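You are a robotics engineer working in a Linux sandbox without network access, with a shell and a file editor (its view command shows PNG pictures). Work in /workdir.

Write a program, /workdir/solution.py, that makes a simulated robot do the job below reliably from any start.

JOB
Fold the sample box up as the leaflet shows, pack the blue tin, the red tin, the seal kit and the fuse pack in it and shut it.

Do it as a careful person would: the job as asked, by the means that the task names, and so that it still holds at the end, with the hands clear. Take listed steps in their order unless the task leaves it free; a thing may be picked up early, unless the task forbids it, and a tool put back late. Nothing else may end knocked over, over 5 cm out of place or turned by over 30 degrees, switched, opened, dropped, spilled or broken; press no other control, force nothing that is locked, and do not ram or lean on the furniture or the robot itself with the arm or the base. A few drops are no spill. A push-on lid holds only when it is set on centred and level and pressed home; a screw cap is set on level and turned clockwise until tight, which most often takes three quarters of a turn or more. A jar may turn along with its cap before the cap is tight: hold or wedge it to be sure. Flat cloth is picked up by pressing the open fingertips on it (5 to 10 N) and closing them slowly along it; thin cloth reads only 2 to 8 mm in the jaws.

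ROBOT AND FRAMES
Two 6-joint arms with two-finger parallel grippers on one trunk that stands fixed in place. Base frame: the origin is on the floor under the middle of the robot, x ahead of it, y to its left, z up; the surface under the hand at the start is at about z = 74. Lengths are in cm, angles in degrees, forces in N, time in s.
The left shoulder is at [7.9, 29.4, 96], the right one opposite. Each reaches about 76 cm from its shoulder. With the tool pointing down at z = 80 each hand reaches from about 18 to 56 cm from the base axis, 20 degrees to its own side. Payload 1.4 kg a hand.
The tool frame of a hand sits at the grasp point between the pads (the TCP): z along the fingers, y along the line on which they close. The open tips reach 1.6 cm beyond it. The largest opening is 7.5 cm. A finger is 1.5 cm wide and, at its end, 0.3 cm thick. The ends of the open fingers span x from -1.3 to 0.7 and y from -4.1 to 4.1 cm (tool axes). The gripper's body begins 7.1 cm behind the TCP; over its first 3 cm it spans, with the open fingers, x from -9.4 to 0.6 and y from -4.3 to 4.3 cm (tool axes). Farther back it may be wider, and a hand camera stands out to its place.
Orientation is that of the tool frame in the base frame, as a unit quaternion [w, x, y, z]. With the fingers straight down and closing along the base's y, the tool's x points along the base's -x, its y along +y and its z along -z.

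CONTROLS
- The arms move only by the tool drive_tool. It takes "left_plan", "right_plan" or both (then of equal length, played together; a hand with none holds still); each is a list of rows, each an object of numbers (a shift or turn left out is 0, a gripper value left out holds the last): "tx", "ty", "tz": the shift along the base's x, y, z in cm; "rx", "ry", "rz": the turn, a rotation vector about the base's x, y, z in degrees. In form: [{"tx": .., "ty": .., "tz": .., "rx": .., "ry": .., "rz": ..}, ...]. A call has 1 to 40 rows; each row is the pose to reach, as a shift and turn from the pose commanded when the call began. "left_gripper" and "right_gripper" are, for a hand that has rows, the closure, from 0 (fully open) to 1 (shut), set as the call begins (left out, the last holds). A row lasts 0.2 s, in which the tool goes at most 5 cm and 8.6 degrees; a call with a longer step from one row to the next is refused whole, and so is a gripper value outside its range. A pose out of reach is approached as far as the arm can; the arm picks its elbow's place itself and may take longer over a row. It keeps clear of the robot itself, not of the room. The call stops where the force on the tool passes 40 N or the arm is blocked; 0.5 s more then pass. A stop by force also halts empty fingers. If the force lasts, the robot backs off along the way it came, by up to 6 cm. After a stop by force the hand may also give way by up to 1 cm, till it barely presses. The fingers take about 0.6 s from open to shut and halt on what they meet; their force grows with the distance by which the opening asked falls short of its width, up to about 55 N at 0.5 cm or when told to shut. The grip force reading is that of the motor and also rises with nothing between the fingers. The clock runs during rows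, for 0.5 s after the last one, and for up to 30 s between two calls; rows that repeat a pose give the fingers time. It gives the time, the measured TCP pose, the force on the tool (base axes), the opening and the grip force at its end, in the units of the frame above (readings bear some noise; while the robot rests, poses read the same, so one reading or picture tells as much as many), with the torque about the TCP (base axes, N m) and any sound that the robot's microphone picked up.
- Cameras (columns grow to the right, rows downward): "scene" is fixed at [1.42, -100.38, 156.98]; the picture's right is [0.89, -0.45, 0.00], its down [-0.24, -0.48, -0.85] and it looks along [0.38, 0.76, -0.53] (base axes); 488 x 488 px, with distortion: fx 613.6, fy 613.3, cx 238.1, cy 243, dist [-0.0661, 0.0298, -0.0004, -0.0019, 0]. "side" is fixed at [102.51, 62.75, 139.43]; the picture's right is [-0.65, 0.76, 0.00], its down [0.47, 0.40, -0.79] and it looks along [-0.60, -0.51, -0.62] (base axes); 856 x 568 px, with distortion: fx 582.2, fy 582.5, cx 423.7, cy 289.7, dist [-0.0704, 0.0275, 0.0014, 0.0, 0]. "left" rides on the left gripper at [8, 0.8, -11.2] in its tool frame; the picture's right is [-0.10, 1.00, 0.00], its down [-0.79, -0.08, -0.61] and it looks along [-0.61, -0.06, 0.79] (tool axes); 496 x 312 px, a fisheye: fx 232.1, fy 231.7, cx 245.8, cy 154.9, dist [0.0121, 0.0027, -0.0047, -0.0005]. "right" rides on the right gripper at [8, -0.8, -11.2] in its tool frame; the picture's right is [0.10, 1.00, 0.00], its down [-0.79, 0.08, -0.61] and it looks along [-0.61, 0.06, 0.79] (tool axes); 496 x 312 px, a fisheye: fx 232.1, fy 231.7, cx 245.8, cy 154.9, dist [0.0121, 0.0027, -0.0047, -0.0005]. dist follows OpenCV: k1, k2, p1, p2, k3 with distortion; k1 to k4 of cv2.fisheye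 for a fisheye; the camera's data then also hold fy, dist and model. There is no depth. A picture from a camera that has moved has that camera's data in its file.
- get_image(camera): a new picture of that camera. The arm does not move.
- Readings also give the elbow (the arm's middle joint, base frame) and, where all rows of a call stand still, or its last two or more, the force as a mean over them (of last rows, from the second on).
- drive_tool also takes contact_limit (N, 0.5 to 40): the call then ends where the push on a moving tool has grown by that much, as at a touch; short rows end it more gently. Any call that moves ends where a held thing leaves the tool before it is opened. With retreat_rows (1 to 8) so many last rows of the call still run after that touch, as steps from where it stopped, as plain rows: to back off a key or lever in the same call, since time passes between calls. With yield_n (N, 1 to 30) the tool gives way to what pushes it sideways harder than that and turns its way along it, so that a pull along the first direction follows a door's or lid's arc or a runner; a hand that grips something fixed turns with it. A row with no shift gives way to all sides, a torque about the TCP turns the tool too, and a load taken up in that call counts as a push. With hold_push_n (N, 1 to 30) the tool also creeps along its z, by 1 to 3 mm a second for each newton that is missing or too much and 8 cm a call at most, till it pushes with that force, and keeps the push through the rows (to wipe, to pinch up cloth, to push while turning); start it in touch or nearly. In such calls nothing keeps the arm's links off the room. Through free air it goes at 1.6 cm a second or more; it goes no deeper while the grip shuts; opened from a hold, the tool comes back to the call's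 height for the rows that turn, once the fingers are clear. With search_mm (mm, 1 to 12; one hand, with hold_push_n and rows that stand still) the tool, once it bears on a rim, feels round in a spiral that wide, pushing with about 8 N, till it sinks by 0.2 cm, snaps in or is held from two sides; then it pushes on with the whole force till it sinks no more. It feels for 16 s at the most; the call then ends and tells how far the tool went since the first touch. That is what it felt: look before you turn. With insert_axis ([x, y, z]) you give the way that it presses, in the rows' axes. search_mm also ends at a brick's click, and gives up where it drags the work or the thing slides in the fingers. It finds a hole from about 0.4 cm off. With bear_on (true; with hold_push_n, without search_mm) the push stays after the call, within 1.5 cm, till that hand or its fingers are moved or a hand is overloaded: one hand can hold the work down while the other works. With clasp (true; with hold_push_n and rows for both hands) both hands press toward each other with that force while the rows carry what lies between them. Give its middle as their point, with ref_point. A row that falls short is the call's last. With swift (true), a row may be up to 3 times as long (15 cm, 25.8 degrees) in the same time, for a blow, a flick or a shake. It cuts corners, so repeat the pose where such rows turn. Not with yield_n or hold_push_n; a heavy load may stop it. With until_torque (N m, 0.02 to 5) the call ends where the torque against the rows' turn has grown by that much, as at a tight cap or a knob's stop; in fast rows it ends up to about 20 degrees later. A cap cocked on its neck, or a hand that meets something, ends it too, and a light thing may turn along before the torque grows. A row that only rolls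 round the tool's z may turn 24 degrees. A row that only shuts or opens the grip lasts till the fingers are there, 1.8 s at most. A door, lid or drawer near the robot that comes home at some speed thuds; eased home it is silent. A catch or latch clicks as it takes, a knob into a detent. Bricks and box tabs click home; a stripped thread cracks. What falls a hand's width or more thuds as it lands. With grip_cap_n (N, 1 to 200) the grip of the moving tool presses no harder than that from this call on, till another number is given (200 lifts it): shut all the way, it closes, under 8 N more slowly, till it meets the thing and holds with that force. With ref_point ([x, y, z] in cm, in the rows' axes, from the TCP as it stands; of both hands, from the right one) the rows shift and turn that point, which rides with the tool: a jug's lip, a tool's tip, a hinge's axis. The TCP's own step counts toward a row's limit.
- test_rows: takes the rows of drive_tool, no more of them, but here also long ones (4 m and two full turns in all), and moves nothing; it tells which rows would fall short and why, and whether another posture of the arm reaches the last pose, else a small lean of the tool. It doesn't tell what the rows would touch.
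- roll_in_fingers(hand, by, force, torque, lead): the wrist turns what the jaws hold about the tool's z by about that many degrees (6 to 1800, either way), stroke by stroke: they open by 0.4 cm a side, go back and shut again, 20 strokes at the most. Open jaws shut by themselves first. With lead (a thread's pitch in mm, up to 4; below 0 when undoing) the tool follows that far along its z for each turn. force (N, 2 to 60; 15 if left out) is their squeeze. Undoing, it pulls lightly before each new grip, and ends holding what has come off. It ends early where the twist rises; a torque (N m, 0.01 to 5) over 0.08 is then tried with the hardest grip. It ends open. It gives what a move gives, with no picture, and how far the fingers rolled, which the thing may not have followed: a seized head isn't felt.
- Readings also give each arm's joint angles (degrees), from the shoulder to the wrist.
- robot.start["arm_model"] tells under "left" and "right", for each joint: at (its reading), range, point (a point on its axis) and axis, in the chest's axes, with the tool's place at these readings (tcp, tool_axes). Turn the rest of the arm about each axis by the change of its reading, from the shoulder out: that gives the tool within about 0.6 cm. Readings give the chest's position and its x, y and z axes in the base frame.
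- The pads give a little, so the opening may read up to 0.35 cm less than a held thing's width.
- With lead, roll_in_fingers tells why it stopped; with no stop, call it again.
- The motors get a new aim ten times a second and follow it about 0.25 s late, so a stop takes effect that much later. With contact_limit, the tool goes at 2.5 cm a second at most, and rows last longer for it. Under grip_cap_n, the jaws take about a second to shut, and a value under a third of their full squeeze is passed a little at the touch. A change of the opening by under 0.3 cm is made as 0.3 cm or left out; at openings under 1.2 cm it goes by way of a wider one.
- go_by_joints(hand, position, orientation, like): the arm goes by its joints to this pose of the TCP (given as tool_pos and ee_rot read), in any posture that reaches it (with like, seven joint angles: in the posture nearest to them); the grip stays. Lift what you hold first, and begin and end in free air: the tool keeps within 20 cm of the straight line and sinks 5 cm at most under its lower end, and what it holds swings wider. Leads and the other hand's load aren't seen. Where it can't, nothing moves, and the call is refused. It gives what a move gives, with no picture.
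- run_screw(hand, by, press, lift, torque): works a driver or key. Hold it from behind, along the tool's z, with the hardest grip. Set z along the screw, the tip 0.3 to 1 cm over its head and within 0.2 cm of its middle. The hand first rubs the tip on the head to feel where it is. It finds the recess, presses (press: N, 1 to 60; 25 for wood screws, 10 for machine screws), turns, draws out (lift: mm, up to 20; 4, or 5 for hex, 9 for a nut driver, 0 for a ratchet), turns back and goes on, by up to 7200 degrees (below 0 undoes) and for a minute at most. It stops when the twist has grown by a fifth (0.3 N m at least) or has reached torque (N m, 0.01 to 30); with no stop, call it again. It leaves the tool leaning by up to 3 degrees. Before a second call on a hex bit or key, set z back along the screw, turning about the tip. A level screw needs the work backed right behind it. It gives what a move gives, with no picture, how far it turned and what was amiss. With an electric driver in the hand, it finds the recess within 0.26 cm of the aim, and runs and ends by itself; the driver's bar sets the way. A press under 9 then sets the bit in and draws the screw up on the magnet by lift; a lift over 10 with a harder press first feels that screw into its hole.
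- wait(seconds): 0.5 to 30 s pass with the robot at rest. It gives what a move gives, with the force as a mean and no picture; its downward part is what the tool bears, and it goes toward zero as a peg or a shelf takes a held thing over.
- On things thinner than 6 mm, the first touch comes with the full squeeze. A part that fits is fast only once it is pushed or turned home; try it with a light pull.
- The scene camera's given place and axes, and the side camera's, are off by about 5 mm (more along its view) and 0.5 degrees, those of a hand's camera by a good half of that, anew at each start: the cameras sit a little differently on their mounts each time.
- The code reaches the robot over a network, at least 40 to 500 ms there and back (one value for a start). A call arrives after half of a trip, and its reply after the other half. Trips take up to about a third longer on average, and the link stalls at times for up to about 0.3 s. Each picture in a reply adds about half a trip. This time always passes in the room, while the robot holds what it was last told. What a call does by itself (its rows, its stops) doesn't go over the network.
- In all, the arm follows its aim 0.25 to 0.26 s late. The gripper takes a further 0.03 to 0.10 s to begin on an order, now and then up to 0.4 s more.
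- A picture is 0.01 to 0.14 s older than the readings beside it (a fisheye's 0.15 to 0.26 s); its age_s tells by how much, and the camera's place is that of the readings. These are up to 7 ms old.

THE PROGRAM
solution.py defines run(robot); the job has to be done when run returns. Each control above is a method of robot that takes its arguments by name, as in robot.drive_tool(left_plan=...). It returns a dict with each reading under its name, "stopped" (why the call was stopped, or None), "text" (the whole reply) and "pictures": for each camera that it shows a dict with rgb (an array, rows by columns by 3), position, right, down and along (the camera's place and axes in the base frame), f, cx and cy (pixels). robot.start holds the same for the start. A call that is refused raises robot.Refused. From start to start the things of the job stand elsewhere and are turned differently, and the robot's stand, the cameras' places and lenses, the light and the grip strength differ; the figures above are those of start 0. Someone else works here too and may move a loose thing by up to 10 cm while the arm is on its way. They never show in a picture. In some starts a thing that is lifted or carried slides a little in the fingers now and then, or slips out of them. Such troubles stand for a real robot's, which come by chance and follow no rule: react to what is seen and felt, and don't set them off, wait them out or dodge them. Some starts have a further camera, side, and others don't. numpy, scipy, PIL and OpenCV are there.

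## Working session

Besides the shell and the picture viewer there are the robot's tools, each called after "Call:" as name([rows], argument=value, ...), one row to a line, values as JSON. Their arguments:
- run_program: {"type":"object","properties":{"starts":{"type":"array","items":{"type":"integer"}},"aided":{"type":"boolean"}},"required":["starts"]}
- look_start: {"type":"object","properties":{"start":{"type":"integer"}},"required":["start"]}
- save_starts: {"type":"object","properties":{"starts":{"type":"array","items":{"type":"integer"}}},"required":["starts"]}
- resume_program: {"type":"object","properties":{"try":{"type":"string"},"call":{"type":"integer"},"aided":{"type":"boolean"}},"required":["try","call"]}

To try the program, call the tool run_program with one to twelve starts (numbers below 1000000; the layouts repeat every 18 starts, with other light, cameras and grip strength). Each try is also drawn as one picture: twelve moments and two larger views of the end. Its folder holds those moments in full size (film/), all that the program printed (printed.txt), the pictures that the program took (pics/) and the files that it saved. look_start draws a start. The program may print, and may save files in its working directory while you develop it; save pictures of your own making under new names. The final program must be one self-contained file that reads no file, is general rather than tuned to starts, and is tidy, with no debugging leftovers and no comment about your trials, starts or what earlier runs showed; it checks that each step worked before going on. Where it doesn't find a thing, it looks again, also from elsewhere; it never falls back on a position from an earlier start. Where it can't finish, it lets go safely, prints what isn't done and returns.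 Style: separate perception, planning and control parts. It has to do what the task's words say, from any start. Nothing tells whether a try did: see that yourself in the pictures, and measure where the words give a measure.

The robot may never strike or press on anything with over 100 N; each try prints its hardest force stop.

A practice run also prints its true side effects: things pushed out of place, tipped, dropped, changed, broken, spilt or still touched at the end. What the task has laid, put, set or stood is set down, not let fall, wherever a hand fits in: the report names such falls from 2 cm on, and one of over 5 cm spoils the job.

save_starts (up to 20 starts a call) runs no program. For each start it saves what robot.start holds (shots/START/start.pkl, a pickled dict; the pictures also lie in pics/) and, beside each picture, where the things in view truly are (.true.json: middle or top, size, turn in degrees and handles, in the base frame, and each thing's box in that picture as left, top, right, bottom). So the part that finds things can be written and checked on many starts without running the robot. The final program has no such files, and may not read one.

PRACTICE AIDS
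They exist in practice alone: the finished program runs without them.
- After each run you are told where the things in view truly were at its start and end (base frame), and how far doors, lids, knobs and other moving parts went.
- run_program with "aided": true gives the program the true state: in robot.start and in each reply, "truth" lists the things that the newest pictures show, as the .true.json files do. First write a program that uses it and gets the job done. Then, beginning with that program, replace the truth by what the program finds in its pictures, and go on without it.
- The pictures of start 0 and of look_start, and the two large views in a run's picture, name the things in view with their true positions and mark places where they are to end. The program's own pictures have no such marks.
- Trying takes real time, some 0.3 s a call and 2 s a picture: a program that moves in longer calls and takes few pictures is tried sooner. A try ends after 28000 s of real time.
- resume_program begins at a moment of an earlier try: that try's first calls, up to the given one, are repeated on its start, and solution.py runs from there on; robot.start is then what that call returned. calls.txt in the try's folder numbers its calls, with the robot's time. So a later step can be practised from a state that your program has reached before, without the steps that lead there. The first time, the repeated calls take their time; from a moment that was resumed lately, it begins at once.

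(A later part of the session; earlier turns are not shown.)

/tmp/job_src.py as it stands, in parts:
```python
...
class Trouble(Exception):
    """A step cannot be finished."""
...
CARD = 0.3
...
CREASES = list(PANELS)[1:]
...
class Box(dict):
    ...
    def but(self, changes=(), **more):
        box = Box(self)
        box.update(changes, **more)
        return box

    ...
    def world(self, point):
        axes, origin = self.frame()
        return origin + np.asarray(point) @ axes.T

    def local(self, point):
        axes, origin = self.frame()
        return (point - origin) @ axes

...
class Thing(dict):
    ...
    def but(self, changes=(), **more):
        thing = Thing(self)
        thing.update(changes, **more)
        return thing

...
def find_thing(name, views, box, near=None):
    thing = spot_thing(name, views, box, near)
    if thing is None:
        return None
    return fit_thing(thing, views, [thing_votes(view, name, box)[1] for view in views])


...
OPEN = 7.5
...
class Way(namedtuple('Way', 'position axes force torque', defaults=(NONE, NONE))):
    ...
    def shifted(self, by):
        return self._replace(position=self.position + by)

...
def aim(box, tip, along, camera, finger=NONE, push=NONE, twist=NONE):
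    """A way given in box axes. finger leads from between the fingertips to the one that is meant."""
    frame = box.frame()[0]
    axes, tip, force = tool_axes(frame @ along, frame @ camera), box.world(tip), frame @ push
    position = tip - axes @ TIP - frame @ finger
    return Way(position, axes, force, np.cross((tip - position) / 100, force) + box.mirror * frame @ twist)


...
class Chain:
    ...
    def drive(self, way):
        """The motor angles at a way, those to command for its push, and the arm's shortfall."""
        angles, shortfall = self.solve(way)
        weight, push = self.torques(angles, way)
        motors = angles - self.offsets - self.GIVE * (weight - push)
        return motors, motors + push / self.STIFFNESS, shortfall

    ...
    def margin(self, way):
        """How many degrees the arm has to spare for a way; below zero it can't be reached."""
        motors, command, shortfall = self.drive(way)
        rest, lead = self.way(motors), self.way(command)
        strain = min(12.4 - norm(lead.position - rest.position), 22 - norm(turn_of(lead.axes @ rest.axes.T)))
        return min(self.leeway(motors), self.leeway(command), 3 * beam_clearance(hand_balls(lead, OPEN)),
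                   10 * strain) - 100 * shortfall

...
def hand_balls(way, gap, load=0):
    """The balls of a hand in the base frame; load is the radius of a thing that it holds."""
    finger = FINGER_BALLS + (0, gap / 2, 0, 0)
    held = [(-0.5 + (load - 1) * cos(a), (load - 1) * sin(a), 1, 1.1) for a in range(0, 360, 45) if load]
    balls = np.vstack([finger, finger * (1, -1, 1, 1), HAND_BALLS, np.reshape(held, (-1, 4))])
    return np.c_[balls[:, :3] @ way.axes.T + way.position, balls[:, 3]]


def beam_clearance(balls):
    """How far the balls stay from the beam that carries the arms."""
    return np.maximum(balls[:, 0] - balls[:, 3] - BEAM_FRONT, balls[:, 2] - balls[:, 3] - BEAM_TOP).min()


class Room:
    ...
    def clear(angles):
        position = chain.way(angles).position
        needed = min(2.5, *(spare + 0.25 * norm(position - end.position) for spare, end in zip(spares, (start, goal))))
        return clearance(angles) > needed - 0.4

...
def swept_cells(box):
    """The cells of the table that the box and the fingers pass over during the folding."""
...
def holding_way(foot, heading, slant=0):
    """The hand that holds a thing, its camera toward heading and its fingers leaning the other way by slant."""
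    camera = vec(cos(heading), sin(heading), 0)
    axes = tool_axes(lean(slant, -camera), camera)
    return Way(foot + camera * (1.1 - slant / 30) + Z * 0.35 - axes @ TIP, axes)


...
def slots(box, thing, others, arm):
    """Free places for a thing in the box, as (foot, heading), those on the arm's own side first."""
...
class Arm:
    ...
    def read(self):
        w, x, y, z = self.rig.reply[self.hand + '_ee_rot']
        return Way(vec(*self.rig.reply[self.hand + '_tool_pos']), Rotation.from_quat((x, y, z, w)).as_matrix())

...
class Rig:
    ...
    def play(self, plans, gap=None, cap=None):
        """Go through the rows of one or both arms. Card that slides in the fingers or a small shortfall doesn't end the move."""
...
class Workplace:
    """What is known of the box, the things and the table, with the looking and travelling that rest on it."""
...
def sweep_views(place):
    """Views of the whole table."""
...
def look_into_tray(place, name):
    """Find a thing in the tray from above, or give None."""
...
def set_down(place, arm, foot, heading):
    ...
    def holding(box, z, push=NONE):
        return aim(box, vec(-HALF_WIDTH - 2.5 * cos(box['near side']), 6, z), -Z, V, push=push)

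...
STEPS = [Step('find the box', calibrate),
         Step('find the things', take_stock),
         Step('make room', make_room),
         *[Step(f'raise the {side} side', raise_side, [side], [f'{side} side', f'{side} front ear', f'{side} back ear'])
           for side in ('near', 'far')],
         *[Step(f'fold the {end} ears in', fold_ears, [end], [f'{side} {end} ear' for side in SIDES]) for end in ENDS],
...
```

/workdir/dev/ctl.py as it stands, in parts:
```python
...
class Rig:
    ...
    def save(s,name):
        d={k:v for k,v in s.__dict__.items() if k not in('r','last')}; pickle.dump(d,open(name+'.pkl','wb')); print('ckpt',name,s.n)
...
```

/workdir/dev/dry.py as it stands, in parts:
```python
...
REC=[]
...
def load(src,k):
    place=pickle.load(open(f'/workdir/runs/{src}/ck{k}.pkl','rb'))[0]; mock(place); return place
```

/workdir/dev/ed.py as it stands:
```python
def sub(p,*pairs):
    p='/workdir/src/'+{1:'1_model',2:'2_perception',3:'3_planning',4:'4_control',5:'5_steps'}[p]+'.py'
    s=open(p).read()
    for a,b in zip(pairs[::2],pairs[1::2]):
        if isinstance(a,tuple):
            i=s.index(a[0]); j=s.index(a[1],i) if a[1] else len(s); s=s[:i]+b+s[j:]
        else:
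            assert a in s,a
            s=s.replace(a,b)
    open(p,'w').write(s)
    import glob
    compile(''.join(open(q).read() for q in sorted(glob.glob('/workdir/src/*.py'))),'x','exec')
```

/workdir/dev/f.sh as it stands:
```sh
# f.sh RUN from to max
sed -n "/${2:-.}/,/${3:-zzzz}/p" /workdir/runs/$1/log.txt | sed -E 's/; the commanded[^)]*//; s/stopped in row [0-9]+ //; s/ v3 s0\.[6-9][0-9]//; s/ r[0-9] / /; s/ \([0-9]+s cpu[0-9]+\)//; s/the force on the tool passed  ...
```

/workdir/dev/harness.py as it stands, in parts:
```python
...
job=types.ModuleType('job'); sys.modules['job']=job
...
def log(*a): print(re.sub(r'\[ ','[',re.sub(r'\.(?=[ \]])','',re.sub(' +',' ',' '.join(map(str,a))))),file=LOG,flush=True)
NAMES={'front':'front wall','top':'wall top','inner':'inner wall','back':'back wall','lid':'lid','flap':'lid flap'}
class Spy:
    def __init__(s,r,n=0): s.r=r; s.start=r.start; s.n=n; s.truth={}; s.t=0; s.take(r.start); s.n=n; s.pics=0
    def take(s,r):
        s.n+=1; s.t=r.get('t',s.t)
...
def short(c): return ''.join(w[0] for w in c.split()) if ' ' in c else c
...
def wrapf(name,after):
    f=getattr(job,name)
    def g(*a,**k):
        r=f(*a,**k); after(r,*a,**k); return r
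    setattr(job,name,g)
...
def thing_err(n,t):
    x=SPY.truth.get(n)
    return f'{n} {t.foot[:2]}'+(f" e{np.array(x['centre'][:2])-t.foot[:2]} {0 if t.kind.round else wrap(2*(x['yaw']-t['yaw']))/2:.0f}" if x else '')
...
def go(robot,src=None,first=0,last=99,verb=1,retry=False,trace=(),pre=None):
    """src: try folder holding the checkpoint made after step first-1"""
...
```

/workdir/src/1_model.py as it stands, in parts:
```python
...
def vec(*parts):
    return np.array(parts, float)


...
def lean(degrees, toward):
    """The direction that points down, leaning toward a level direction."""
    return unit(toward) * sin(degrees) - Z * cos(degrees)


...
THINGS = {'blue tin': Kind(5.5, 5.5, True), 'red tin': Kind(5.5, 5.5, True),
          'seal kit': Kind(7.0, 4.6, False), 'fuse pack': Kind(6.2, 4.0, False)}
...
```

```bash
cd /workdir && cat > /tmp/e.py <<'EOF'
import sys; sys.path.insert(0,'/workdir/dev')
from ed import sub
sub(5, "aim(box, vec(0, 1, 12), -Z, V), OPEN)", "aim(box, vec(0, 3.5, 12), lean(7, -V), V), OPEN)")
sub(5, '''def take_stock(place):
    views = sweep_views(place)
    found = {name: find_thing(name, views, place.box) for name in THINGS}
    place.things = {name: thing for name, thing in found.items() if thing}
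''', '''def find_missing(place, views):
    """Note the things on the table whose places are not known."""
    found = {name: find_thing(name, views, place.box) for name in THINGS if name not in place.things}
    place.things.update({name: thing for name, thing in found.items() if thing})


def take_stock(place):
    views = sweep_views(place)
    find_missing(place, views)
''')
sub(5, '''    swept = swept_cells(place.box)
    for name, thing in list(place.things.items()):
''', '''    swept = swept_cells(place.box)
    if len(place.things) < len(THINGS):
        find_missing(place, sweep_views(place))
    for name, thing in list(place.things.items()):
''')
EOF
python /tmp/e.py; cat dev/dry.py | head -80; cat src/1_model.py | sed -n 150,240p
```

```text
import sys,time; sys.path.insert(0,'/workdir/dev')
import harness
from harness import *
REC=[]
def mock(place):
    def play(plans,gap=None,cap=None):
        rig=place.rig; rig.reply=dict(rig.reply); st=traceback.extract_stack()
        f=[x for x in st if x.filename=='job_src.py' and x.name not in('move','grip','play','both','travel','approach')][-1]; tr=any(x.name=='travel' for x in st)
        for arm,rows in plans.items():
            other=[a for a in place.arms if a is not arm][0].balls()
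            g=arm.gap if gap is None else gap
            for r in rows:
                b=arm.chain.balls(arm.chain.solve(r.command)[0],g)
                REC.append((f.name,f.lineno,arm.hand[0],tr,arm.chain.margin(r.way),(norm(b[:,None,:3]-other[:,:3])-b[:,3:]-other[:,3]).min()))
            arm.command,arm.way=rows[-1]; w=arm.chain.way(arm.chain.drive(arm.way)[0]); q=Rotation.from_matrix(w.axes).as_quat()
            rig.reply[arm.hand+'_tool_pos']=list(w.position); rig.reply[arm.hand+'_ee_rot']=[q[3],*q[:3]]
            if gap is not None: rig.reply[arm.hand+'_finger_gap']=gap if gap>0 else {'roll_front':.9,'take_tray':.9,'click_home':.9}.get(f.name,.21)
        if f.name=='click_home' and gap==0: rig.clicks=2
    place.rig.play=play; place.rig.wait=lambda s:0; place.look=lambda *a,**k:0
    for a in place.arms: a.allows=lambda r:True
def run(place,fn,*args):
    REC.clear(); t=time.time(); err=''
    try: fn(place,*args)
    except Trouble as e: err=str(e)+str([f.lineno for f in traceback.extract_tb(e.__traceback__)[1:]])
    w=[r for r in REC if not r[3]] or REC or [('',0,'',0,99,99)]; m=min(w,key=lambda r:r[4]); o=min(w,key=lambda r:r[5])
    return f'{m[4]:.0f}@{m[2]}{m[1]} arms {o[5]:.0f}@{o[1]} rows {sum(r[3] for r in REC)} {err}'
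def load(src,k):
    place=pickle.load(open(f'/workdir/runs/{src}/ck{k}.pkl','rb'))[0]; mock(place); return place

    def but(self, changes=(), **more):
        box = Box(self)
        box.update(changes, **more)
        return box

    @property
    def mirror(self):
        return 1 if abs(wrap(self['yaw'])) < 90 else -1

    def placed(self, x, y, yaw):
        """This box at a place that is given for a lid lying to the left."""
        yaw = yaw if self.mirror > 0 else 180 - yaw
        return self.but(x=x, y=y * self.mirror, yaw=self['yaw'] + wrap(yaw - self['yaw']))

    def frame(self):
        """Axes and origin of the box in the base frame."""
        level = turn(Z * self['yaw']) * [self.mirror, 1, 1]
        axes = level @ turn(U * self['tilt'])
        return axes, vec(self['x'], self['y'], TABLE) + (level - axes) @ V * -np.sign(self['tilt']) * (HALF_DEPTH + CARD / 2)

    def world(self, point):
        axes, origin = self.frame()
        return origin + np.asarray(point) @ axes.T

    def local(self, point):
        axes, origin = self.frame()
        return (point - origin) @ axes

    def panel_frames(self):
        """For each panel, the turn and the shift that take it from the flat blank to where it is."""
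        frames = {'base': self.frame()}
        for name in CREASES:
            panel = PANELS[name]
            axes, origin = frames[panel.parent]
            out, c, s = panel.outward, cos(self[name]), sin(self[name])
            fold = np.eye(3) + (c - 1) * (np.outer(out, out) + np.outer(Z, Z)) + s * (np.outer(Z, out) - np.outer(out, Z))
            frames[name] = axes @ fold, origin + axes @ (panel.crease - fold @ panel.crease)
        return list(frames.values())

    def outlines(self):
        return [rim @ axes.T + origin for rim, (axes, origin) in zip(self.RIMS, self.panel_frames())]

    def surface(self):
        return np.vstack([points @ axes.T + origin for points, (axes, origin) in zip(self.SURFACES, self.panel_frames())])

    def distance(self, other):
        """How far the base or the lid would have to move to lie as in the other box."""
        return max(norm(self.world(V * v) - other.world(V * v)) for v in (-12, 22))


Kind = namedtuple('Kind', 'length width round')
THING_HEIGHT = 1.8
THINGS = {'blue tin': Kind(5.5, 5.5, True), 'red tin': Kind(5.5, 5.5, True),
          'seal kit': Kind(7.0, 4.6, False), 'fuse pack': Kind(6.2, 4.0, False)}


class Thing(dict):
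    """Place of a tin or a pack: name, x, y, yaw of its length, and z of its foot."""

    def but(self, changes=(), **more):
        thing = Thing(self)
        thing.update(changes, **more)
        return thing

    @property
    def kind(self):
        return THINGS[self['name']]

    @property
    def foot(self):
        return vec(self['x'], self['y'], self['z'])

    @property
    def in_tray(self):
        return self['z'] > TABLE

    @property
    def radius(self):
        return (self.kind.length if self.kind.round else np.hypot(self.kind.length, self.kind.width)) / 2

    def corners(self):
        if self.kind.round:
            ring = [(cos(a), sin(a), 0) for a in range(0, 360, 20)]
        else:
            ring = [(1, 1, 0), (1, -1, 0), (-1, -1, 0), (-1, 1, 0)]
        ring = np.array(ring) * vec(self.kind.length / 2, self.kind.width / 2, 0) @ turn(Z * self['yaw']).T
        return np.vstack([ring, ring + Z * THING_HEIGHT]) + self.foot
```

```bash
cd /workdir && nproc && grep -h -A1 "^ calib" runs/*/log.txt | tr -d '[]' | awk 'NR%3!=0' | head -0; python - <<'EOF'
import re,glob,numpy as np
rows={}
for f in sorted(glob.glob('/workdir/runs/*/log.txt')):
    t=open(f).read()
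    m=re.search(r' calib \[\[([^\]]*)\]\s*\[([^\]]*)\]\]',t)
    if m:
        try: rows[f.split('_start')[1].split('/')[0]]=[list(map(float,g.split())) for g in m.groups()]
        except Exception: pass
a=np.array([v for v in rows.values() if len(v[0])==6 and len(v[1])==6])
np.set_printoptions(precision=1,suppress=True,linewidth=200)
print(a.shape); print(a.mean(0)); print(a.std(0)); print(a.min(0)); print(a.max(0))
np.save('/tmp/offs.npy',a)
EOF
ls runs | tail -40 | tr '\n' ' '; for r in runs/15[4-9]* runs/14*; do echo -n "$r: "; ls $r | grep -c ck; done 2>/dev/null | tail -30
```

```text
2
(38, 2, 6)
[[-0.2 -0.5 -0.2  0.8  0.8 -0. ]
 [ 0.5 -1.   0.4 -0.7  0.8  0.2]]
[[0.7 0.5 0.6 2.  1.2 2.1]
 [0.9 0.5 0.5 2.  1.3 1.9]]
[[-1.7 -1.6 -1.6 -3.1 -1.9 -5. ]
 [-0.9 -2.1 -0.5 -4.3 -1.7 -2.8]]
[[1.4 0.4 1.2 3.6 2.5 5. ]
 [2.2 0.2 1.5 4.5 2.9 4.9]]
145_start52 146_start52 147_start46 148_start44 149_start46 150_start46 151_start40 152_start52 153_start300 153_start301 153_start302 153_start303 153_start304 153_start305 153_start306 153_start307 153_start308 153_start309 153_start310 153_start311 154_start49 155_start53 156_start40 157_start53 158_start40 159_start49 160_start312 160_start313 160_start314 160_start315 160_start316 160_start317 160_start318 160_start319 160_start320 160_start321 160_start322 160_start323 161_start315 162_start315 runs/154_start49: 1
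runs/155_start53: 2
runs/156_start40: 12
runs/157_start53: 1
runs/158_start40: 4
runs/159_start49: 12
runs/140_start48: 2
runs/141_start39: 20
runs/141_start40: 20
runs/141_start44: 20
runs/141_start45: 20
runs/141_start46: 20
runs/141_start47: 20
runs/141_start49: 20
runs/141_start50: 20
runs/141_start51: 20
runs/141_start52: 16
runs/141_start53: 20
runs/141_start66: 20
runs/142_start52: 0
runs/143_start52: 0
runs/144_start52: 0
runs/145_start52: 0
runs/146_start52: 1
runs/147_start46: 2
runs/148_start44: 2
runs/149_start46: 3
```

```bash
cd /tmp && cat > /tmp/dr.py <<'EOF'
import sys,os; sys.path.insert(0,'/workdir/dev'); os.chdir('/tmp')
from dry import *
import dry
offs=np.load('/tmp/offs.npy'); rng=np.random.default_rng(int(sys.argv[1]))
GO=[]
ot=Workplace.travel
def travel(self,arm,goal,gap=None,cap=None):
    f=[x for x in traceback.extract_stack() if x.filename=='job_src.py' and x.name not in('travel','approach')][-1]
    GO.append((arm.chain.margin(goal),f.name,f.lineno,arm.hand[0]))
    r=arm.rows([goal]); self.rig.play({arm:r[-1:]},gap,cap)
Workplace.travel=travel
res={}
for o in offs[int(sys.argv[1])::2]:
    for i,step in enumerate(job.STEPS):
        if i<3 or 15<=i<=18: 
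            if i!=16: continue
        k=i if i<=10 else i-1
        place=load('141_start49',k)
        for a,oo in zip(place.arms,o): a.chain.offsets=oo
        place.box=place.box.but(x=place.box['x']+rng.uniform(-1,1),y=place.box['y']+rng.uniform(-1,1))
        GO.clear(); REC.clear()
        try:
            if i==16:
                place.view=lambda *a,**k:None; job.find_packed=lambda *a:None; job.look_into_tray(place,'red tin')
            else: step.action(place,*step.arguments)
        except Trouble as e: 
            if 'short' in str(e): res.setdefault((i,'ERR',str(e)),[]).append(0)
        seen={}
        for m,f,l,h in GO: seen[(i,'T',f,l,h)]=min(m,seen.get((i,'T',f,l,h),99))
        for f,l,h,tr,m,ap in REC:
            if not tr: seen[(i,'M',f,l,h)]=min(m,seen.get((i,'M',f,l,h),99))
        for kk,m in seen.items(): res.setdefault(kk,[]).append(m)
pickle.dump(res,open(f'/tmp/dr{sys.argv[1]}.pkl','wb'))
EOF
(timeout 550 python /tmp/dr.py 0 & timeout 550 python /tmp/dr.py 1; wait) 2>&1 | tail -20; python - <<'EOF'
import pickle,numpy as np
r=pickle.load(open('/tmp/dr0.pkl','rb'))
for k,v in pickle.load(open('/tmp/dr1.pkl','rb')).items(): r.setdefault(k,[]).extend(v)
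src=open('/tmp/job_src.py').read().splitlines()
for k,v in sorted(r.items(),key=lambda kv:str(kv[0])):
    v=np.array(v)
    if k[1]=='ERR': print(k,len(v))
    elif v.min()<3: print(k,len(v),'min %.0f med %.0f n<0: %d'%(v.min(),np.median(v),(v<0).sum()), src[k[3]-1].strip()[:70])
EOF
```

```text
(14, 'M', 'bend_flap', 1989, 'l') 38 min 2 med 4 n<0: 0 arm.move(*[above for above in (way(place.box['flap'], back) for back i
(3, 'M', 'bite', 1582, 'r') 38 min -9 med -8 n<0: 38 arm.move(*2 * [plan.way(r, gap, press=plan.PRESS + 3, moment=-0.2)], g
(4, 'M', 'bite', 1582, 'r') 38 min -48 med -47 n<0: 38 arm.move(*2 * [plan.way(r, gap, press=plan.PRESS + 3, moment=-0.2)], g
(5, 'M', 'fold_ear', 1656, 'r') 38 min -3 med -1 n<0: 22 arm.move(over(box, 3), over(box, 0), step=1.5)
(5, 'M', 'fold_ear', 1658, 'r') 38 min 1 med 2 n<0: 0 arm.move(over(box, 0).toward(way(box, angle), 0.5), way(box, angle), g
(5, 'T', 'fold_ear', 1654, 'r') 38 min -3 med -0 n<0: 22 place.approach(arm, lambda box: over(box, 5), 5, creases=doubts(10, na
(6, 'M', 'fold_ear', 1656, 'l') 38 min 1 med 2 n<0: 0 arm.move(over(box, 3), over(box, 0), step=1.5)
(6, 'M', 'fold_ear', 1658, 'l') 38 min 3 med 4 n<0: 0 arm.move(over(box, 0).toward(way(box, angle), 0.5), way(box, angle), g
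(6, 'T', 'fold_ear', 1654, 'l') 38 min 1 med 2 n<0: 0 place.approach(arm, lambda box: over(box, 5), 5, creases=doubts(10, na
(7, 'M', 'raise_front', 1700, 'l') 38 min 2 med 7 n<0: 0 holder.move(holding(place.box, 7), holding(place.box, 2), step=2)
(7, 'M', 'raise_front', 1701, 'l') 38 min 2 med 7 n<0: 0 holder.grip(0, rows=3, cap=50)
(7, 'M', 'raise_front', 1704, 'l') 38 min 2 med 7 n<0: 0 holder.move(holding(place.box, 4.8))
(7, 'M', 'raise_front', 1706, 'l') 38 min 2 med 6 n<0: 0 holder.move(holding(place.box, 2, vec(0, -3, -12)), step=1.5)
(7, 'M', 'raise_front', 1711, 'l') 38 min 2 med 7 n<0: 0 holder.move(holding(place.box, 2), gap=3)
(7, 'M', 'raise_front', 1712, 'l') 38 min 2 med 7 n<0: 0 holder.move(holding(place.box, 8))
(7, 'T', 'raise_front', 1699, 'l') 38 min 2 med 7 n<0: 0 place.approach(holder, lambda box: holding(box, 8), 4.5, helpers=[arm]
(9, 'M', 'click_home', 1797, 'r') 38 min -51 med -45 n<0: 38 arm.move(pinch(1.3, down, out), step=0.7)
```

```bash
cd /tmp && cat > /tmp/dr2.py <<'EOF'
import sys,os; sys.path.insert(0,'/workdir/dev'); os.chdir('/tmp')
from dry import *
offs=np.load('/tmp/offs.npy'); rng=np.random.default_rng(0)
def travel(self,arm,goal,gap=None,cap=None):
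    f=[x for x in traceback.extract_stack() if x.filename=='job_src.py' and x.name not in('travel','approach')][-1]
    if f.name=='fold_ear':
        m=arm.chain.margin(goal)
        if m<2.5:
            mo,cm,sh=arm.chain.drive(goal); print(arm.hand,'%.1f'%m,mo.round(),'beam %.1f'%beam_clearance(hand_balls(goal,OPEN)),'box %.1f %.1f %.0f'%(self.box['x'],self.box['y'],self.box['yaw']),{short(c):round(self.box[c]) for c in CREASES if 'near' in c and self.box[c]})
    r=arm.rows([goal]); self.rig.play({arm:r[-1:]},gap,cap)
Workplace.travel=travel
for src in ('141_start49','141_start40','141_start45'):
  for o in offs[::8]:
    for i in (5,6):
        place=load(src,i)
        for a,oo in zip(place.arms,o): a.chain.offsets=oo
        place.box=place.box.but(x=place.box['x']+rng.uniform(-1,1),y=place.box['y']+rng.uniform(-1,1))
        job.STEPS[i].action(place,*job.STEPS[i].arguments)
print(place.arms[0].chain.limits)
EOF
python /tmp/dr2.py; grep -h "no free way" /workdir/runs/1[3-6]*/printed.txt | sort | uniq -c
```

```text
right -0.2 [ 28.  -7. 146.  39.  88. 115.] beam -0.2 box 34.7 -4.2 -3 {'ns': 91, 'nfe': -23, 'nbe': -24}
right -1.8 [ 31.  -4. 144.  41.  88. 113.] beam -0.1 box 34.5 -2.8 -3 {'ns': 91, 'nfe': -23, 'nbe': -24}
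right 1.5 [ 27.  -7. 146.  37.  89. 115.] beam 0.2 box 35.1 -4.6 -3 {'ns': 91, 'nfe': -23, 'nbe': -24}
left 0.9 [ 38.   8. 132.  42.  87. 117.] beam 2.0 box 34.8 -4.4 -4 {'ns': 91, 'nfe': 82, 'nbe': -24}
right -0.0 [ 28.  -4. 144.  43.  89. 116.] beam 0.3 box 35.2 -3.6 -3 {'ns': 91, 'nfe': -23, 'nbe': -24}
left 1.7 [ 41.   5. 135.  40.  89. 116.] beam 1.0 box 33.9 -3.9 -4 {'ns': 91, 'nfe': 82, 'nbe': -24}
left 1.7 [ 27.  -4. 144.  42.  88. 116.] beam 0.5 box 35.6 4.0 185 {'ns': 89, 'nfe': -20, 'nbe': -19}
left 0.9 [ 30.  -4. 144.  40.  90. 116.] beam -0.2 box 34.6 3.1 185 {'ns': 89, 'nfe': -20, 'nbe': -19}
left -1.6 [ 30.  -5. 144.  43.  92. 116.] beam -0.2 box 34.8 3.6 185 {'ns': 89, 'nfe': -20, 'nbe': -19}
left -2.6 [ 29.  -6. 146.  42.  87. 113.] beam -1.0 box 33.7 3.8 185 {'ns': 89, 'nfe': -20, 'nbe': -19}
left -1.9 [ 30.  -6. 145.  40.  89. 106.] beam -0.3 box 34.4 4.1 185 {'ns': 89, 'nfe': -20, 'nbe': -19}
right 2.4 [ 27.  -5. 145.  39.  88. 114.] beam 0.7 box 35.4 -4.1 -4 {'ns': 88, 'nfe': -16, 'nbe': -15}
left 2.3 [ 36.   7. 133.  41.  90. 116.] beam 2.4 box 34.7 -3.4 -4 {'ns': 88, 'nfe': 82, 'nbe': -15}
right -1.7 [ 31.  -4. 144.  41.  88. 112.] beam -0.0 box 34.5 -3.1 -4 {'ns': 88, 'nfe': -16, 'nbe': -15}
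right 0.4 [ 29.  -3. 143.  43.  89. 116.] beam 0.4 box 35.2 -3.2 -4 {'ns': 88, 'nfe': -16, 'nbe': -15}
[[-148.  173.]
 [ -88.  118.]
 [   2.  175.]
 [ -88.   88.]
 [   2.  178.]
 [-118.  118.]]
      4 pack the red tin: the left hand finds no free way
```

```bash
cd /workdir && grep "^==" runs/156_start40/log.txt runs/159_start49/log.txt | cut -c1-90; cat > solution.py <<'EOF'
import sys; sys.path.insert(0,'/workdir/dev')
from harness import go
PRE='''
job.fetch_tray=lambda p,f=job.fetch_tray:(f(p),[p.things.pop(n) for n in list(p.things) if n not in p.packed])
wrapf('look_into_tray',lambda r,p,n:log(' tray',n,r and thing_err(n,r)))
wrapf('find_again',lambda r,p,n:log(' again',thing_err(n,p.things[n])))
wrapf('take_stock',lambda r,p:0)
job.swept_cells=lambda b,f=job.swept_cells,p=place:(p.things.pop('red tin',None),f(b))[1]
'''
def run(robot):
    go(robot,retry=4,pre=PRE,last=18)
EOF
```

```text
runs/156_start40/log.txt:== ck10 n407 t668 (106s cpu0) lock the tabs (33.8,3.0,-177) front
runs/156_start40/log.txt:== ck11 n446 t740 (99s cpu3) raise the lid (37.9,7.4,175) front 9
runs/156_start40/log.txt:== ck12 n471 t785 (85s cpu3) bend the far wing (41.2,8.3,159) fro
runs/156_start40/log.txt:== ck13 n496 t833 (79s cpu3) bend the near wing (41.8,8.2,157) fr
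runs/156_start40/log.txt:== ck14 n522 t878 (64s cpu2) bend the flap (38.5,5.3,177) front 8
runs/156_start40/log.txt:== ck15 n542 t919 (31s cpu2) pack the blue tin (38.5,5.3,177) fro
runs/156_start40/log.txt:== ck16 n561 t958 (30s cpu3) pack the red tin (38.5,5.3,177) fron
runs/156_start40/log.txt:== ck17 n580 t990 (24s cpu1) pack the seal kit (38.5,5.3,177) fro
runs/156_start40/log.txt:== ck18 n599 t1025 (29s cpu2) pack the fuse pack (38.5,5.3,177) f
runs/156_start40/log.txt:== ck19 n618 t1057 (32s cpu2) crease the lid (38.5,5.3,177) front
runs/156_start40/log.txt:== ck20 n656 t1130 (72s cpu2) shut the lid (38.5,5.5,177) front 8
runs/159_start49/log.txt:== ck11 n465 t631 (11s cpu0) press the inner wall home (35.0,-3.6
runs/159_start49/log.txt:== ck12 n506 t697 (84s cpu3) raise the lid (38.3,-7.4,5) front 90
runs/159_start49/log.txt:== ck13 n531 t738 (70s cpu2) bend the far wing (41.8,-8.7,20) fro
runs/159_start49/log.txt:== ck14 n556 t783 (84s cpu3) bend the near wing (42.3,-8.7,23) fr
runs/159_start49/log.txt:== ck15 n582 t823 (69s cpu2) bend the flap (39.0,-5.4,2) front 89
runs/159_start49/log.txt:== ck16 n614 t876 (46s cpu2) pack the blue tin (39.0,-5.4,2) fron
runs/159_start49/log.txt:== ck17 n633 t908 (28s cpu1) pack the red tin (39.0,-5.4,2) front
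runs/159_start49/log.txt:== ck18 n652 t943 (32s cpu2) pack the seal kit (39.0,-5.4,2) fron
runs/159_start49/log.txt:== ck19 n671 t980 (30s cpu2) pack the fuse pack (39.0,-5.4,2) fro
runs/159_start49/log.txt:== ck20 n690 t1010 (29s cpu2) crease the lid (39.0,-5.4,2) front 
runs/159_start49/log.txt:== ck21 n728 t1078 (73s cpu2) shut the lid (39.1,-5.6,2) front 89
```

Call:
run_program(starts=[315,40], aided=true)

```text
start 315: the program ran to its end; ended at 1178 s after 738 calls; force stops 0; side effects: none; picture: runs/163_start315/film.png
truly, at the start (base frame, cm): sample box middle [32.8, 6.7, 74.1], turned -6.0 degrees; blue tin middle [58.6, -17.6, 74.9], turned 67.0 degrees; sample box inside top [32.8, 6.9, 74.3], turned -6.0 degrees; red tin middle [27.9, -31.3, 74.9], turned -172.0 degrees; seal kit middle [48.5, 44.2, 74.9], turned -37.0 degrees; fuse pack middle [27.2, 48.5, 74.9], turned -38.0 degrees; sample box lid middle [35.3, 29.3, 74.1], turned to 0.0 degrees (shut 90.0, open 0.0); sample box front wall middle [31.5, -4.8, 74.1], turned to -0.0 degrees (shut 90.0, open 0.0); sample box wall top middle [31.2, -7.6, 74.1], turned to -0.0 degrees (shut 90.0, open 0.0); sample box back wall middle [34.1, 18.3, 74.1], turned to -0.0 degrees (shut 90.0, open 0.0); sample box left front ear middle [19.4, -3.6, 74.1], turned to -0.0 degrees (shut 90.0, open 0.0); sample box inner wall middle [30.9, -10.3, 74.1], turned to 0.0 degrees (shut 90.0, open 0.0); sample box right lid wing middle [46.4, 28.4, 74.1], turned to 0.0 degrees (shut 90.0, open 0.0); sample box left lid wing middle [24.3, 30.9, 74.1], turned to 0.0 degrees (shut 90.0, open 0.0); sample box left side middle [20.7, 8.1, 74.1], turned to 0.0 degrees (shut 90.0, open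 0.0); sample box right back ear middle [46.1, 16.9, 74.1], turned to 0.0 degrees (shut 90.0, open 0.0)
truly, at the end (base frame, cm): sample box middle [37.1, -5.0, 74.1], turned 3.0 degrees; blue tin middle [41.8, -9.0, 75.2], turned -111.0 degrees; sample box inside top [37.1, -4.8, 74.3], turned 3.0 degrees; red tin middle [33.3, -9.1, 75.2], turned 18.0 degrees; seal kit middle [41.5, -0.8, 75.2], turned -87.0 degrees; fuse pack middle [32.8, -0.7, 75.2], turned -86.0 degrees; sample box lid flap middle [35.7, 22.4, 88.7], turned to 56.5 degrees (shut 90.0, open 0.0); sample box left lid wing middle [26.9, 14.1, 83.3], turned to 87.8 degrees (shut 90.0, open 0.0); sample box lid middle [36.1, 15.4, 81.6], turned to 6.6 degrees (shut 90.0, open 0.0); sample box wall top middle [37.6, -13.8, 79.1], turned to 90.2 degrees (shut 90.0, open 0.0); sample box left front ear middle [30.9, -14.2, 76.6], turned to 89.6 degrees (shut 90.0, open 0.0); sample box front wall middle [37.6, -14.2, 76.6], turned to 89.4 degrees (shut 90.0, open 0.0); sample box right lid wing middle [45.3, 15.1, 83.3], turned to 90.4 degrees (shut 90.0, open 0.0); sample box inner wall middle [37.6, -13.5, 76.6], turned to 89.0 degrees (shut 90.0, open 0.0); sample box left side middle [27.5, -5.5, 76.6], turned to 89.3 degrees (shut 90.0, open 0.0); sample box back wall middle [36.6, 6.3, 75.4], turned to 29.1 degrees (shut 90.0, open 0.0)
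truly, parts that move: sample box lid turns from 90 (shut) to 0 (open) degrees: 0 at the start, -1.3 to 24.7 on the way, 6.6 at the end; sample box front wall turns from 90 (shut) to 0 (open) degrees: -0 at the start, -2.2 to 90.6 on the way, 89.4 at the end; sample box wall top turns from 90 (shut) to 0 (open) degrees: -0 at the start, -0.1 to 98.4 on the way, 90.2 at the end; sample box back wall turns from 90 (shut) to 0 (open) degrees: -0 at the start, -4.6 to 90.5 on the way, 29.1 at the end; sample box left front ear turns from 90 (shut) to 0 (open) degrees: -0 at the start, -41.4 to 160 on the way, 89.6 at the end; sample box inner wall turns from 90 (shut) to 0 (open) degrees: 0 at the start, 0 to 109.7 on the way, 89 at the end; sample box right lid wing turns from 90 (shut) to 0 (open) degrees: 0 at the start, 0 to 156.7 on the way, 90.4 at the end; sample box left lid wing turns from 90 (shut) to 0 (open) degrees: 0 at the start, 0 to 152.2 on the way, 87.8 at the end

start 40: the program ran to its end; ended at 1104 s after 703 calls; force stops 0; side effects: none; picture: runs/163_start40/film.png
truly, at the start (base frame, cm): sample box middle [40.9, 2.1, 74.1], turned 169.0 degrees; blue tin middle [56.0, -26.7, 74.9], turned 159.0 degrees; sample box inside top [40.8, 2.0, 74.3], turned 169.0 degrees; red tin middle [28.3, -38.5, 74.9], turned 125.0 degrees; seal kit middle [50.0, 26.9, 74.9], turned 166.0 degrees; fuse pack middle [29.4, 35.8, 74.9], turned 44.0 degrees; sample box right lid wing middle [25.5, -18.3, 74.1], turned to 0.0 degrees (shut 90.0, open 0.0); sample box right back ear middle [26.8, -6.9, 74.1], turned to 0.0 degrees (shut 90.0, open 0.0); sample box back wall middle [38.6, -9.3, 74.1], turned to -0.0 degrees (shut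 90.0, open 0.0); sample box lid middle [36.5, -20.2, 74.1], turned to 0.0 degrees (shut 90.0, open 0.0); sample box right front ear middle [31.2, 16.0, 74.1], turned to -0.0 degrees (shut 90.0, open 0.0); sample box right side middle [29.0, 4.5, 74.1], turned to 0.0 degrees (shut 90.0, open 0.0); sample box front wall middle [43.1, 13.6, 74.1], turned to -0.0 degrees (shut 90.0, open 0.0); sample box wall top middle [43.6, 16.3, 74.1], turned to -0.0 degrees (shut 90.0, open 0.0); sample box lid flap middle [34.4, -30.6, 74.1], turned to 0.0 degrees (shut 90.0, open 0.0); sample box inner wall middle [44.2, 19.0, 74.1], turned to 0.0 degrees (shut 90.0, open 0.0)
truly, at the end (base frame, cm): sample box middle [38.6, 5.3, 74.1], turned 177.0 degrees; blue tin middle [42.9, -0.6, 75.2], turned -23.0 degrees; sample box inside top [38.6, 5.1, 74.3], turned 177.0 degrees; red tin middle [34.2, 0.2, 75.2], turned -73.0 degrees; seal kit middle [43.2, 7.5, 75.2], turned 87.0 degrees; fuse pack middle [34.7, 8.9, 75.2], turned -93.0 degrees; sample box lid flap middle [37.1, -22.5, 88.0], turned to 56.6 degrees (shut 90.0, open 0.0); sample box right lid wing middle [28.2, -14.1, 83.0], turned to 86.4 degrees (shut 90.0, open 0.0); sample box lid middle [37.5, -15.4, 81.2], turned to 6.6 degrees (shut 90.0, open 0.0); sample box wall top middle [39.1, 14.1, 79.0], turned to 90.8 degrees (shut 90.0, open 0.0); sample box left lid wing middle [46.7, -15.1, 83.0], turned to 90.9 degrees (shut 90.0, open 0.0); sample box front wall middle [39.1, 14.5, 76.6], turned to 89.4 degrees (shut 90.0, open 0.0); sample box inner wall middle [39.1, 13.8, 76.6], turned to 88.3 degrees (shut 90.0, open 0.0); sample box right side middle [29.0, 5.8, 76.6], turned to 89.4 degrees (shut 90.0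, open 0.0); sample box back wall middle [38.0, -6.0, 75.3], turned to 27.2 degrees (shut 90.0, open 0.0); sample box right back ear middle [31.2, -3.4, 76.6], turned to 83.3 degrees (shut 90.0, open 0.0)
truly, parts that move: sample box right lid wing turns from 90 (shut) to 0 (open) degrees: 0 at the start, 0 to 149.8 on the way, 86.4 at the end; sample box right back ear turns from 90 (shut) to 0 (open) degrees: 0 at the start, -40.4 to 160.2 on the way, 83.3 at the end; sample box back wall turns from 90 (shut) to 0 (open) degrees: -0 at the start, -2.7 to 90.5 on the way, 27.2 at the end; sample box lid turns from 90 (shut) to 0 (open) degrees: 0 at the start, -1.2 to 22.9 on the way, 6.6 at the end; sample box right front ear turns from 90 (shut) to 0 (open) degrees: -0 at the start, -40.5 to 159.9 on the way, 89.6 at the end; sample box right side turns from 90 (shut) to 0 (open) degrees: 0 at the start, 0 to 149.7 on the way, 89.4 at the end; sample box front wall turns from 90 (shut) to 0 (open) degrees: -0 at the start, -2.2 to 90.6 on the way, 89.4 at the end; sample box wall top turns from 90 (shut) to 0 (open) degrees: -0 at the start, -0.1 to 98.4 on the way, 90.8 at the end
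```

```bash
cd /workdir && for r in 163_start315 163_start40; do echo $r; sh dev/f.sh $r "ck2 " "ck3 " 12; sh dev/f.sh $r "ck15 " "ck19 " 50 110; done; ls runs/163_start315/pics | grep left.png | tail -14 | tr '\n' ' '; cat dev/mont.py
```

```text
163_start315
== ck2 n62 t88 find the things (32.8,6.7,-6) 
 ['blue tin [59.6 -18.2] e[-1 0.6] 0', 'red tin [28.7 -32.1] e[-0.8 0.8] 0', 'seal kit [49.9 43.5] e[-1.4 0.7] -1', 'fuse pac
 close True red tin [28.8 -31.9] e[-0.9 0.6] 0
 pick red tin ('right', 120, 0, 5.43)
 set red tin [32 -36] e[-0.9 0.8] 0
== ck3 n90 t128 make room (32.8,6.7,-6) 
== ck15 n558 t888 bend the flap (37.1,-5.0,3) f89 t90 i89 back 29 lid 7 flap 56 fs 89 ffe 90 fbe 83 fw 90 ns 8
 tray blue tin None
 again blue tin [59.7 -18.3] e[-1.1 0.7] 0
 pick blue tin None
 close True blue tin [59.1 -18.7] e[-0.5 1.1] 0
 pick blue tin ('right', 225, 28, 5.41)
 set blue tin [50 -20] e[-0.5 0.8] 0
 close True blue tin [50.3 -19.9] e[-0.8 0.7] 0
 pick blue tin ('right', 91, 0, 5.41)
 set blue tin [42.8 -8.6] e[-1 -0.4] 0
 close True blue tin [43.1 -9.3] e[-1.3 0.3] 0
== ck16 n612 t974 pack the blue tin (37.1,-5.0,3) f89 t90 i89 back 29 lid 7 flap 56 fs 89 ffe 90 fbe 83 fw 90 
 tray red tin None
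 again red tin [31.7 -36.1] e[-0.6 0.9] 0
 close True red tin [31.7 -36.1] e[-0.6 0.9] 0
 pick red tin ('right', 75, 0, 5.41)
 set red tin [34.4 -8.9] e[-1.1 -0.2] 0
 close True red tin [34.7 -9.3] e[-1.4 0.2] 0
== ck17 n653 t1039 pack the red tin (37.1,-5.0,3) f89 t90 i89 back 29 lid 7 flap 56 fs 89 ffe 90 fbe 83 fw 90 
 tray seal kit None
 again seal kit [49.9 43.5] e[-1.4 0.7] -1
 close True seal kit [50.1 43.7] e[-1.6 0.5] -1
 pick seal kit ('left', 144, 0, 4.49)
 set seal kit [42.8 -1.4] e[-1.3 0.6] 0
 close True seal kit [43.2 -1.6] e[-1.7 0.8] 0
== ck18 n696 t1108 pack the seal kit (37.1,-5.0,3) f89 t90 i89 back 29 lid 7 flap 56 fs 89 ffe 90 fbe 83 fw 90
 tray fuse pack None
 again fuse pack [28.7 48.1] e[-1.5 0.4] 1
 close True fuse pack [28.7 48.2] e[-1.5 0.3] 1
 pick fuse pack ('left', 141, 0, 3.93)
 set fuse pack [34 -1.2] e[-1.2 0.5] 1
 close True fuse pack [34.3 -1.4] e[-1.5 0.7] -1
== ck19 n738 t1178 pack the fuse pack (37.1,-5.0,3) f89 t90 i89 back 29 lid 7 flap 56 fs 89 ffe 90 fbe 83 fw 9
163_start40
== ck2 n63 t85 find the things (40.9,2.1,169) 
 ['blue tin [55.8 -26.6] e[0.2 -0.1] 0', 'red tin [28.3 -38.8] e[0 0.3] 0', 'seal kit [49.5 27.6] e[0.5 -0.7] -2', 'fuse pack
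 close True blue tin [56.2 -26.6] e[-0.2 -0.1] 0
 pick blue tin ('right', 285, 0, 5.41)
 set blue tin [50 -38] e[-0.2 0.4] 0
== ck3 n92 t129 make room (40.9,2.1,169) 
== ck15 n539 t849 bend the flap (38.6,5.3,177) f89 t91 i88 back 27 lid 7 flap 57 fs 89 ffe 90 fbe 83 fw 91 ns 
 tray blue tin None
 again blue tin [49.7 -37.7] e[0.1 0.1] 0
 close True blue tin [50.1 -37.6] e[-0.3 0 ] 0
 pick blue tin ('right', 75, 0, 5.41)
 set blue tin [42.6 0.5] e[0.3 -1.1] 0
 close True blue tin [42.9 0 ] e[0 -0.6] 0
== ck16 n580 t915 pack the blue tin (38.6,5.3,177) f89 t91 i88 back 27 lid 7 flap 57 fs 89 ffe 90 fbe 83 fw 91
 tray red tin None
 again red tin [28.3 -38.9] e[0 0.4] 0
 close True red tin [28.5 -38.8] e[-0.2 0.3] 0
 pick red tin ('right', 105, 0, 5.41)
 set red tin [34 0.9] e[0.2 -0.7] 0
 close True red tin [34.2 0.7] e[0 -0.5] 0
== ck17 n621 t980 pack the red tin (38.6,5.3,177) f89 t91 i88 back 27 lid 7 flap 57 fs 89 ffe 90 fbe 83 fw 91 
 tray seal kit None
 again seal kit [49.5 27.6] e[0.5 -0.7] -4
 close True seal kit [49.6 27.4] e[0.4 -0.5] 1
 pick seal kit ('left', 165, 0, 4.49)
 set seal kit [43 7.7] e[0.2 -0.2] -0
 close True seal kit [43.1 7.6] e[0.1 -0.1] 0
== ck18 n662 t1041 pack the seal kit (38.6,5.3,177) f89 t91 i88 back 27 lid 7 flap 57 fs 89 ffe 90 fbe 83 fw 9
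 tray fuse pack None
 again fuse pack [28.8 36.6] e[0.6 -0.8] -1
 close True fuse pack [28.9 36.4] e[0.5 -0.6] 0
 pick fuse pack ('left', 224, 0, 3.89)
 look 694 v1 s0.71 e(-0.1,-0.1,1) at(38.6,5.3,177)
 set fuse pack [34.6 8.5] e[0.1 0.4] 1
 close True fuse pack [34.7 8.6] e[0 0.3] 3
== ck19 n703 t1104 pack the fuse pack (38.6,5.3,177) f89 t91 i88 back 27 lid 7 flap 57 fs 89 ffe 90 fbe 83 fw 
699_left.png 700_left.png 713_left.png 716_left.png 722_left.png 729_left.png 736_left.png 743_left.png 744_left.png 756_left.png 759_left.png 764_left.png 771_left.png 778_left.png import sys
from PIL import Image, ImageDraw
def mont(files,cols,w,out,labels=None):
    ims=[Image.open(f).convert('RGB') if isinstance(f,str) else f for f in files]
    h=int(w*ims[0].height/ims[0].width)
    rows=(len(ims)+cols-1)//cols
    M=Image.new('RGB',(cols*w,rows*h))
    for i,im in enumerate(ims):
        im=im.resize((w,h),Image.LANCZOS)
        ImageDraw.Draw(im).text((3,3),labels[i] if labels else str(i),fill=(255,0,0))
        M.paste(im,((i%cols)*w,(i//cols)*h))
    M.save(out)
if __name__=='__main__':
    mont(sys.argv[4:],int(sys.argv[2]),int(sys.argv[3]),sys.argv[1],[f.split('/')[-1] for f in sys.argv[4:]])
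```

```bash
cd /workdir && cat > solution.py <<'EOF'
import sys; sys.path.insert(0,'/workdir/dev')
from harness import go
PRE='''
wrapf('look_into_tray',lambda r,p,n:log(' tray',n,r and thing_err(n,r)))
def once(place,arm,f=job.lay_in_tray,done=set()):
    n=arm.holding.name
    if n in done: return f(place,arm)
    done.add(n); b=place.box
    foot,h=next(s for s in slots(b,place.things[n],[place.things[k] for k in place.packed],arm))
    l=b.local(foot); foot=b.world(vec(l[0]*(0.3 if n in('blue tin','seal kit') else 1),l[1]*0.6,CARD)); h+=25
    place.travel(arm,holding_way(foot,h).shifted(Z*7)); set_down(place,arm,foot,h)
    place.things.pop(n); raise Trouble('test')
job.lay_in_tray=once
'''
def run(robot):
    go(robot,'163_start315',15,20,retry=4,pre=PRE)
EOF
```

```text
(no output)
```

Call:
resume_program(try="163_start315", call=557, aided=true)

```text
start 315: the program ran to its end; ended at 963 s after 92 calls; force stops 0; side effects: none; picture: runs/164_start315/film.png
truly, at the start (base frame, cm): sample box middle [32.8, 6.7, 74.1], turned -6.0 degrees; blue tin middle [58.6, -17.6, 74.9], turned 67.0 degrees; sample box inside top [32.8, 6.9, 74.3], turned -6.0 degrees; red tin middle [27.9, -31.3, 74.9], turned -172.0 degrees; seal kit middle [48.5, 44.2, 74.9], turned -37.0 degrees; fuse pack middle [27.2, 48.5, 74.9], turned -38.0 degrees; sample box lid middle [35.3, 29.3, 74.1], turned to 0.0 degrees (shut 90.0, open 0.0); sample box front wall middle [31.5, -4.8, 74.1], turned to -0.0 degrees (shut 90.0, open 0.0); sample box wall top middle [31.2, -7.6, 74.1], turned to -0.0 degrees (shut 90.0, open 0.0); sample box back wall middle [34.1, 18.3, 74.1], turned to -0.0 degrees (shut 90.0, open 0.0); sample box left front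 ear middle [19.4, -3.6, 74.1], turned to -0.0 degrees (shut 90.0, open 0.0); sample box inner wall middle [30.9, -10.3, 74.1], turned to 0.0 degrees (shut 90.0, open 0.0); sample box right lid wing middle [46.4, 28.4, 74.1], turned to 0.0 degrees (shut 90.0, open 0.0); sample box left lid wing middle [24.3, 30.9, 74.1], turned to 0.0 degrees (shut 90.0, open 0.0); sample box left side middle [20.7, 8.1, 74.1], turned to 0.0 degrees (shut 90.0, open 0.0); sample box right back ear middle [46.1, 16.9, 74.1], turned to 0.0 degrees (shut 90.0, open 0.0)
truly, at the end (base frame, cm): sample box middle [37.1, -5.0, 74.1], turned 3.0 degrees; blue tin middle [38.9, -7.5, 75.2], turned -86.0 degrees; sample box inside top [37.1, -4.8, 74.3], turned 3.0 degrees; red tin middle [31.1, -35.2, 74.9], turned -180.0 degrees; seal kit middle [48.5, 44.2, 74.9], turned -37.0 degrees; fuse pack middle [27.2, 48.5, 74.9], turned -38.0 degrees; sample box lid flap middle [35.7, 22.4, 88.7], turned to 56.5 degrees (shut 90.0, open 0.0); sample box lid middle [36.1, 15.4, 81.6], turned to 6.6 degrees (shut 90.0, open 0.0); sample box right lid wing middle [45.3, 15.1, 83.3], turned to 90.4 degrees (shut 90.0, open 0.0); sample box left lid wing middle [26.9, 14.1, 83.3], turned to 87.8 degrees (shut 90.0, open 0.0); sample box back wall middle [36.6, 6.3, 75.4], turned to 29.1 degrees (shut 90.0, open 0.0); sample box right back ear middle [43.6, 4.5, 76.6], turned to 83.4 degrees (shut 90.0, open 0.0); sample box left back ear middle [29.7, 3.8, 76.6], turned to 83.6 degrees (shut 90.0, open 0.0); sample box wall top middle [37.6, -13.8, 79.1], turned to 90.2 degrees (shut 90.0, open 0.0); sample box left front ear middle [30.9, -14.2, 76.6], turned to 89.6 degrees (shut 90.0, open 0.0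); sample box front wall middle [37.6, -14.2, 76.6], turned to 89.4 degrees (shut 90.0, open 0.0)
truly, parts that move: sample box lid turns from 90 (shut) to 0 (open) degrees: 0 at the start, -1.3 to 24.7 on the way, 6.6 at the end; sample box front wall turns from 90 (shut) to 0 (open) degrees: -0 at the start, -2.2 to 90.6 on the way, 89.4 at the end; sample box wall top turns from 90 (shut) to 0 (open) degrees: -0 at the start, -0.1 to 98.4 on the way, 90.2 at the end; sample box back wall turns from 90 (shut) to 0 (open) degrees: -0 at the start, -4.6 to 90.5 on the way, 29.1 at the end; sample box left front ear turns from 90 (shut) to 0 (open) degrees: -0 at the start, -41.4 to 160 on the way, 89.6 at the end; sample box inner wall turns from 90 (shut) to 0 (open) degrees: 0 at the start, 0 to 109.7 on the way, 89 at the end; sample box right lid wing turns from 90 (shut) to 0 (open) degrees: 0 at the start, 0 to 156.7 on the way, 90.4 at the end; sample box left lid wing turns from 90 (shut) to 0 (open) degrees: 0 at the start, 0 to 152.2 on the way, 87.8 at the end
pack the blue tin: test
the left hand is not clear yet: the left hand finds no free way
pack the blue tin: the left hand finds no free way
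the left hand is not clear yet: the left hand finds no free way
pack the blue tin: the left hand finds no free way
the left hand is not clear yet: the left hand finds no free way
pack the blue tin: the left hand finds no free way
the left hand is not clear yet: the left hand finds no free way
FAIL pack the blue tin
```

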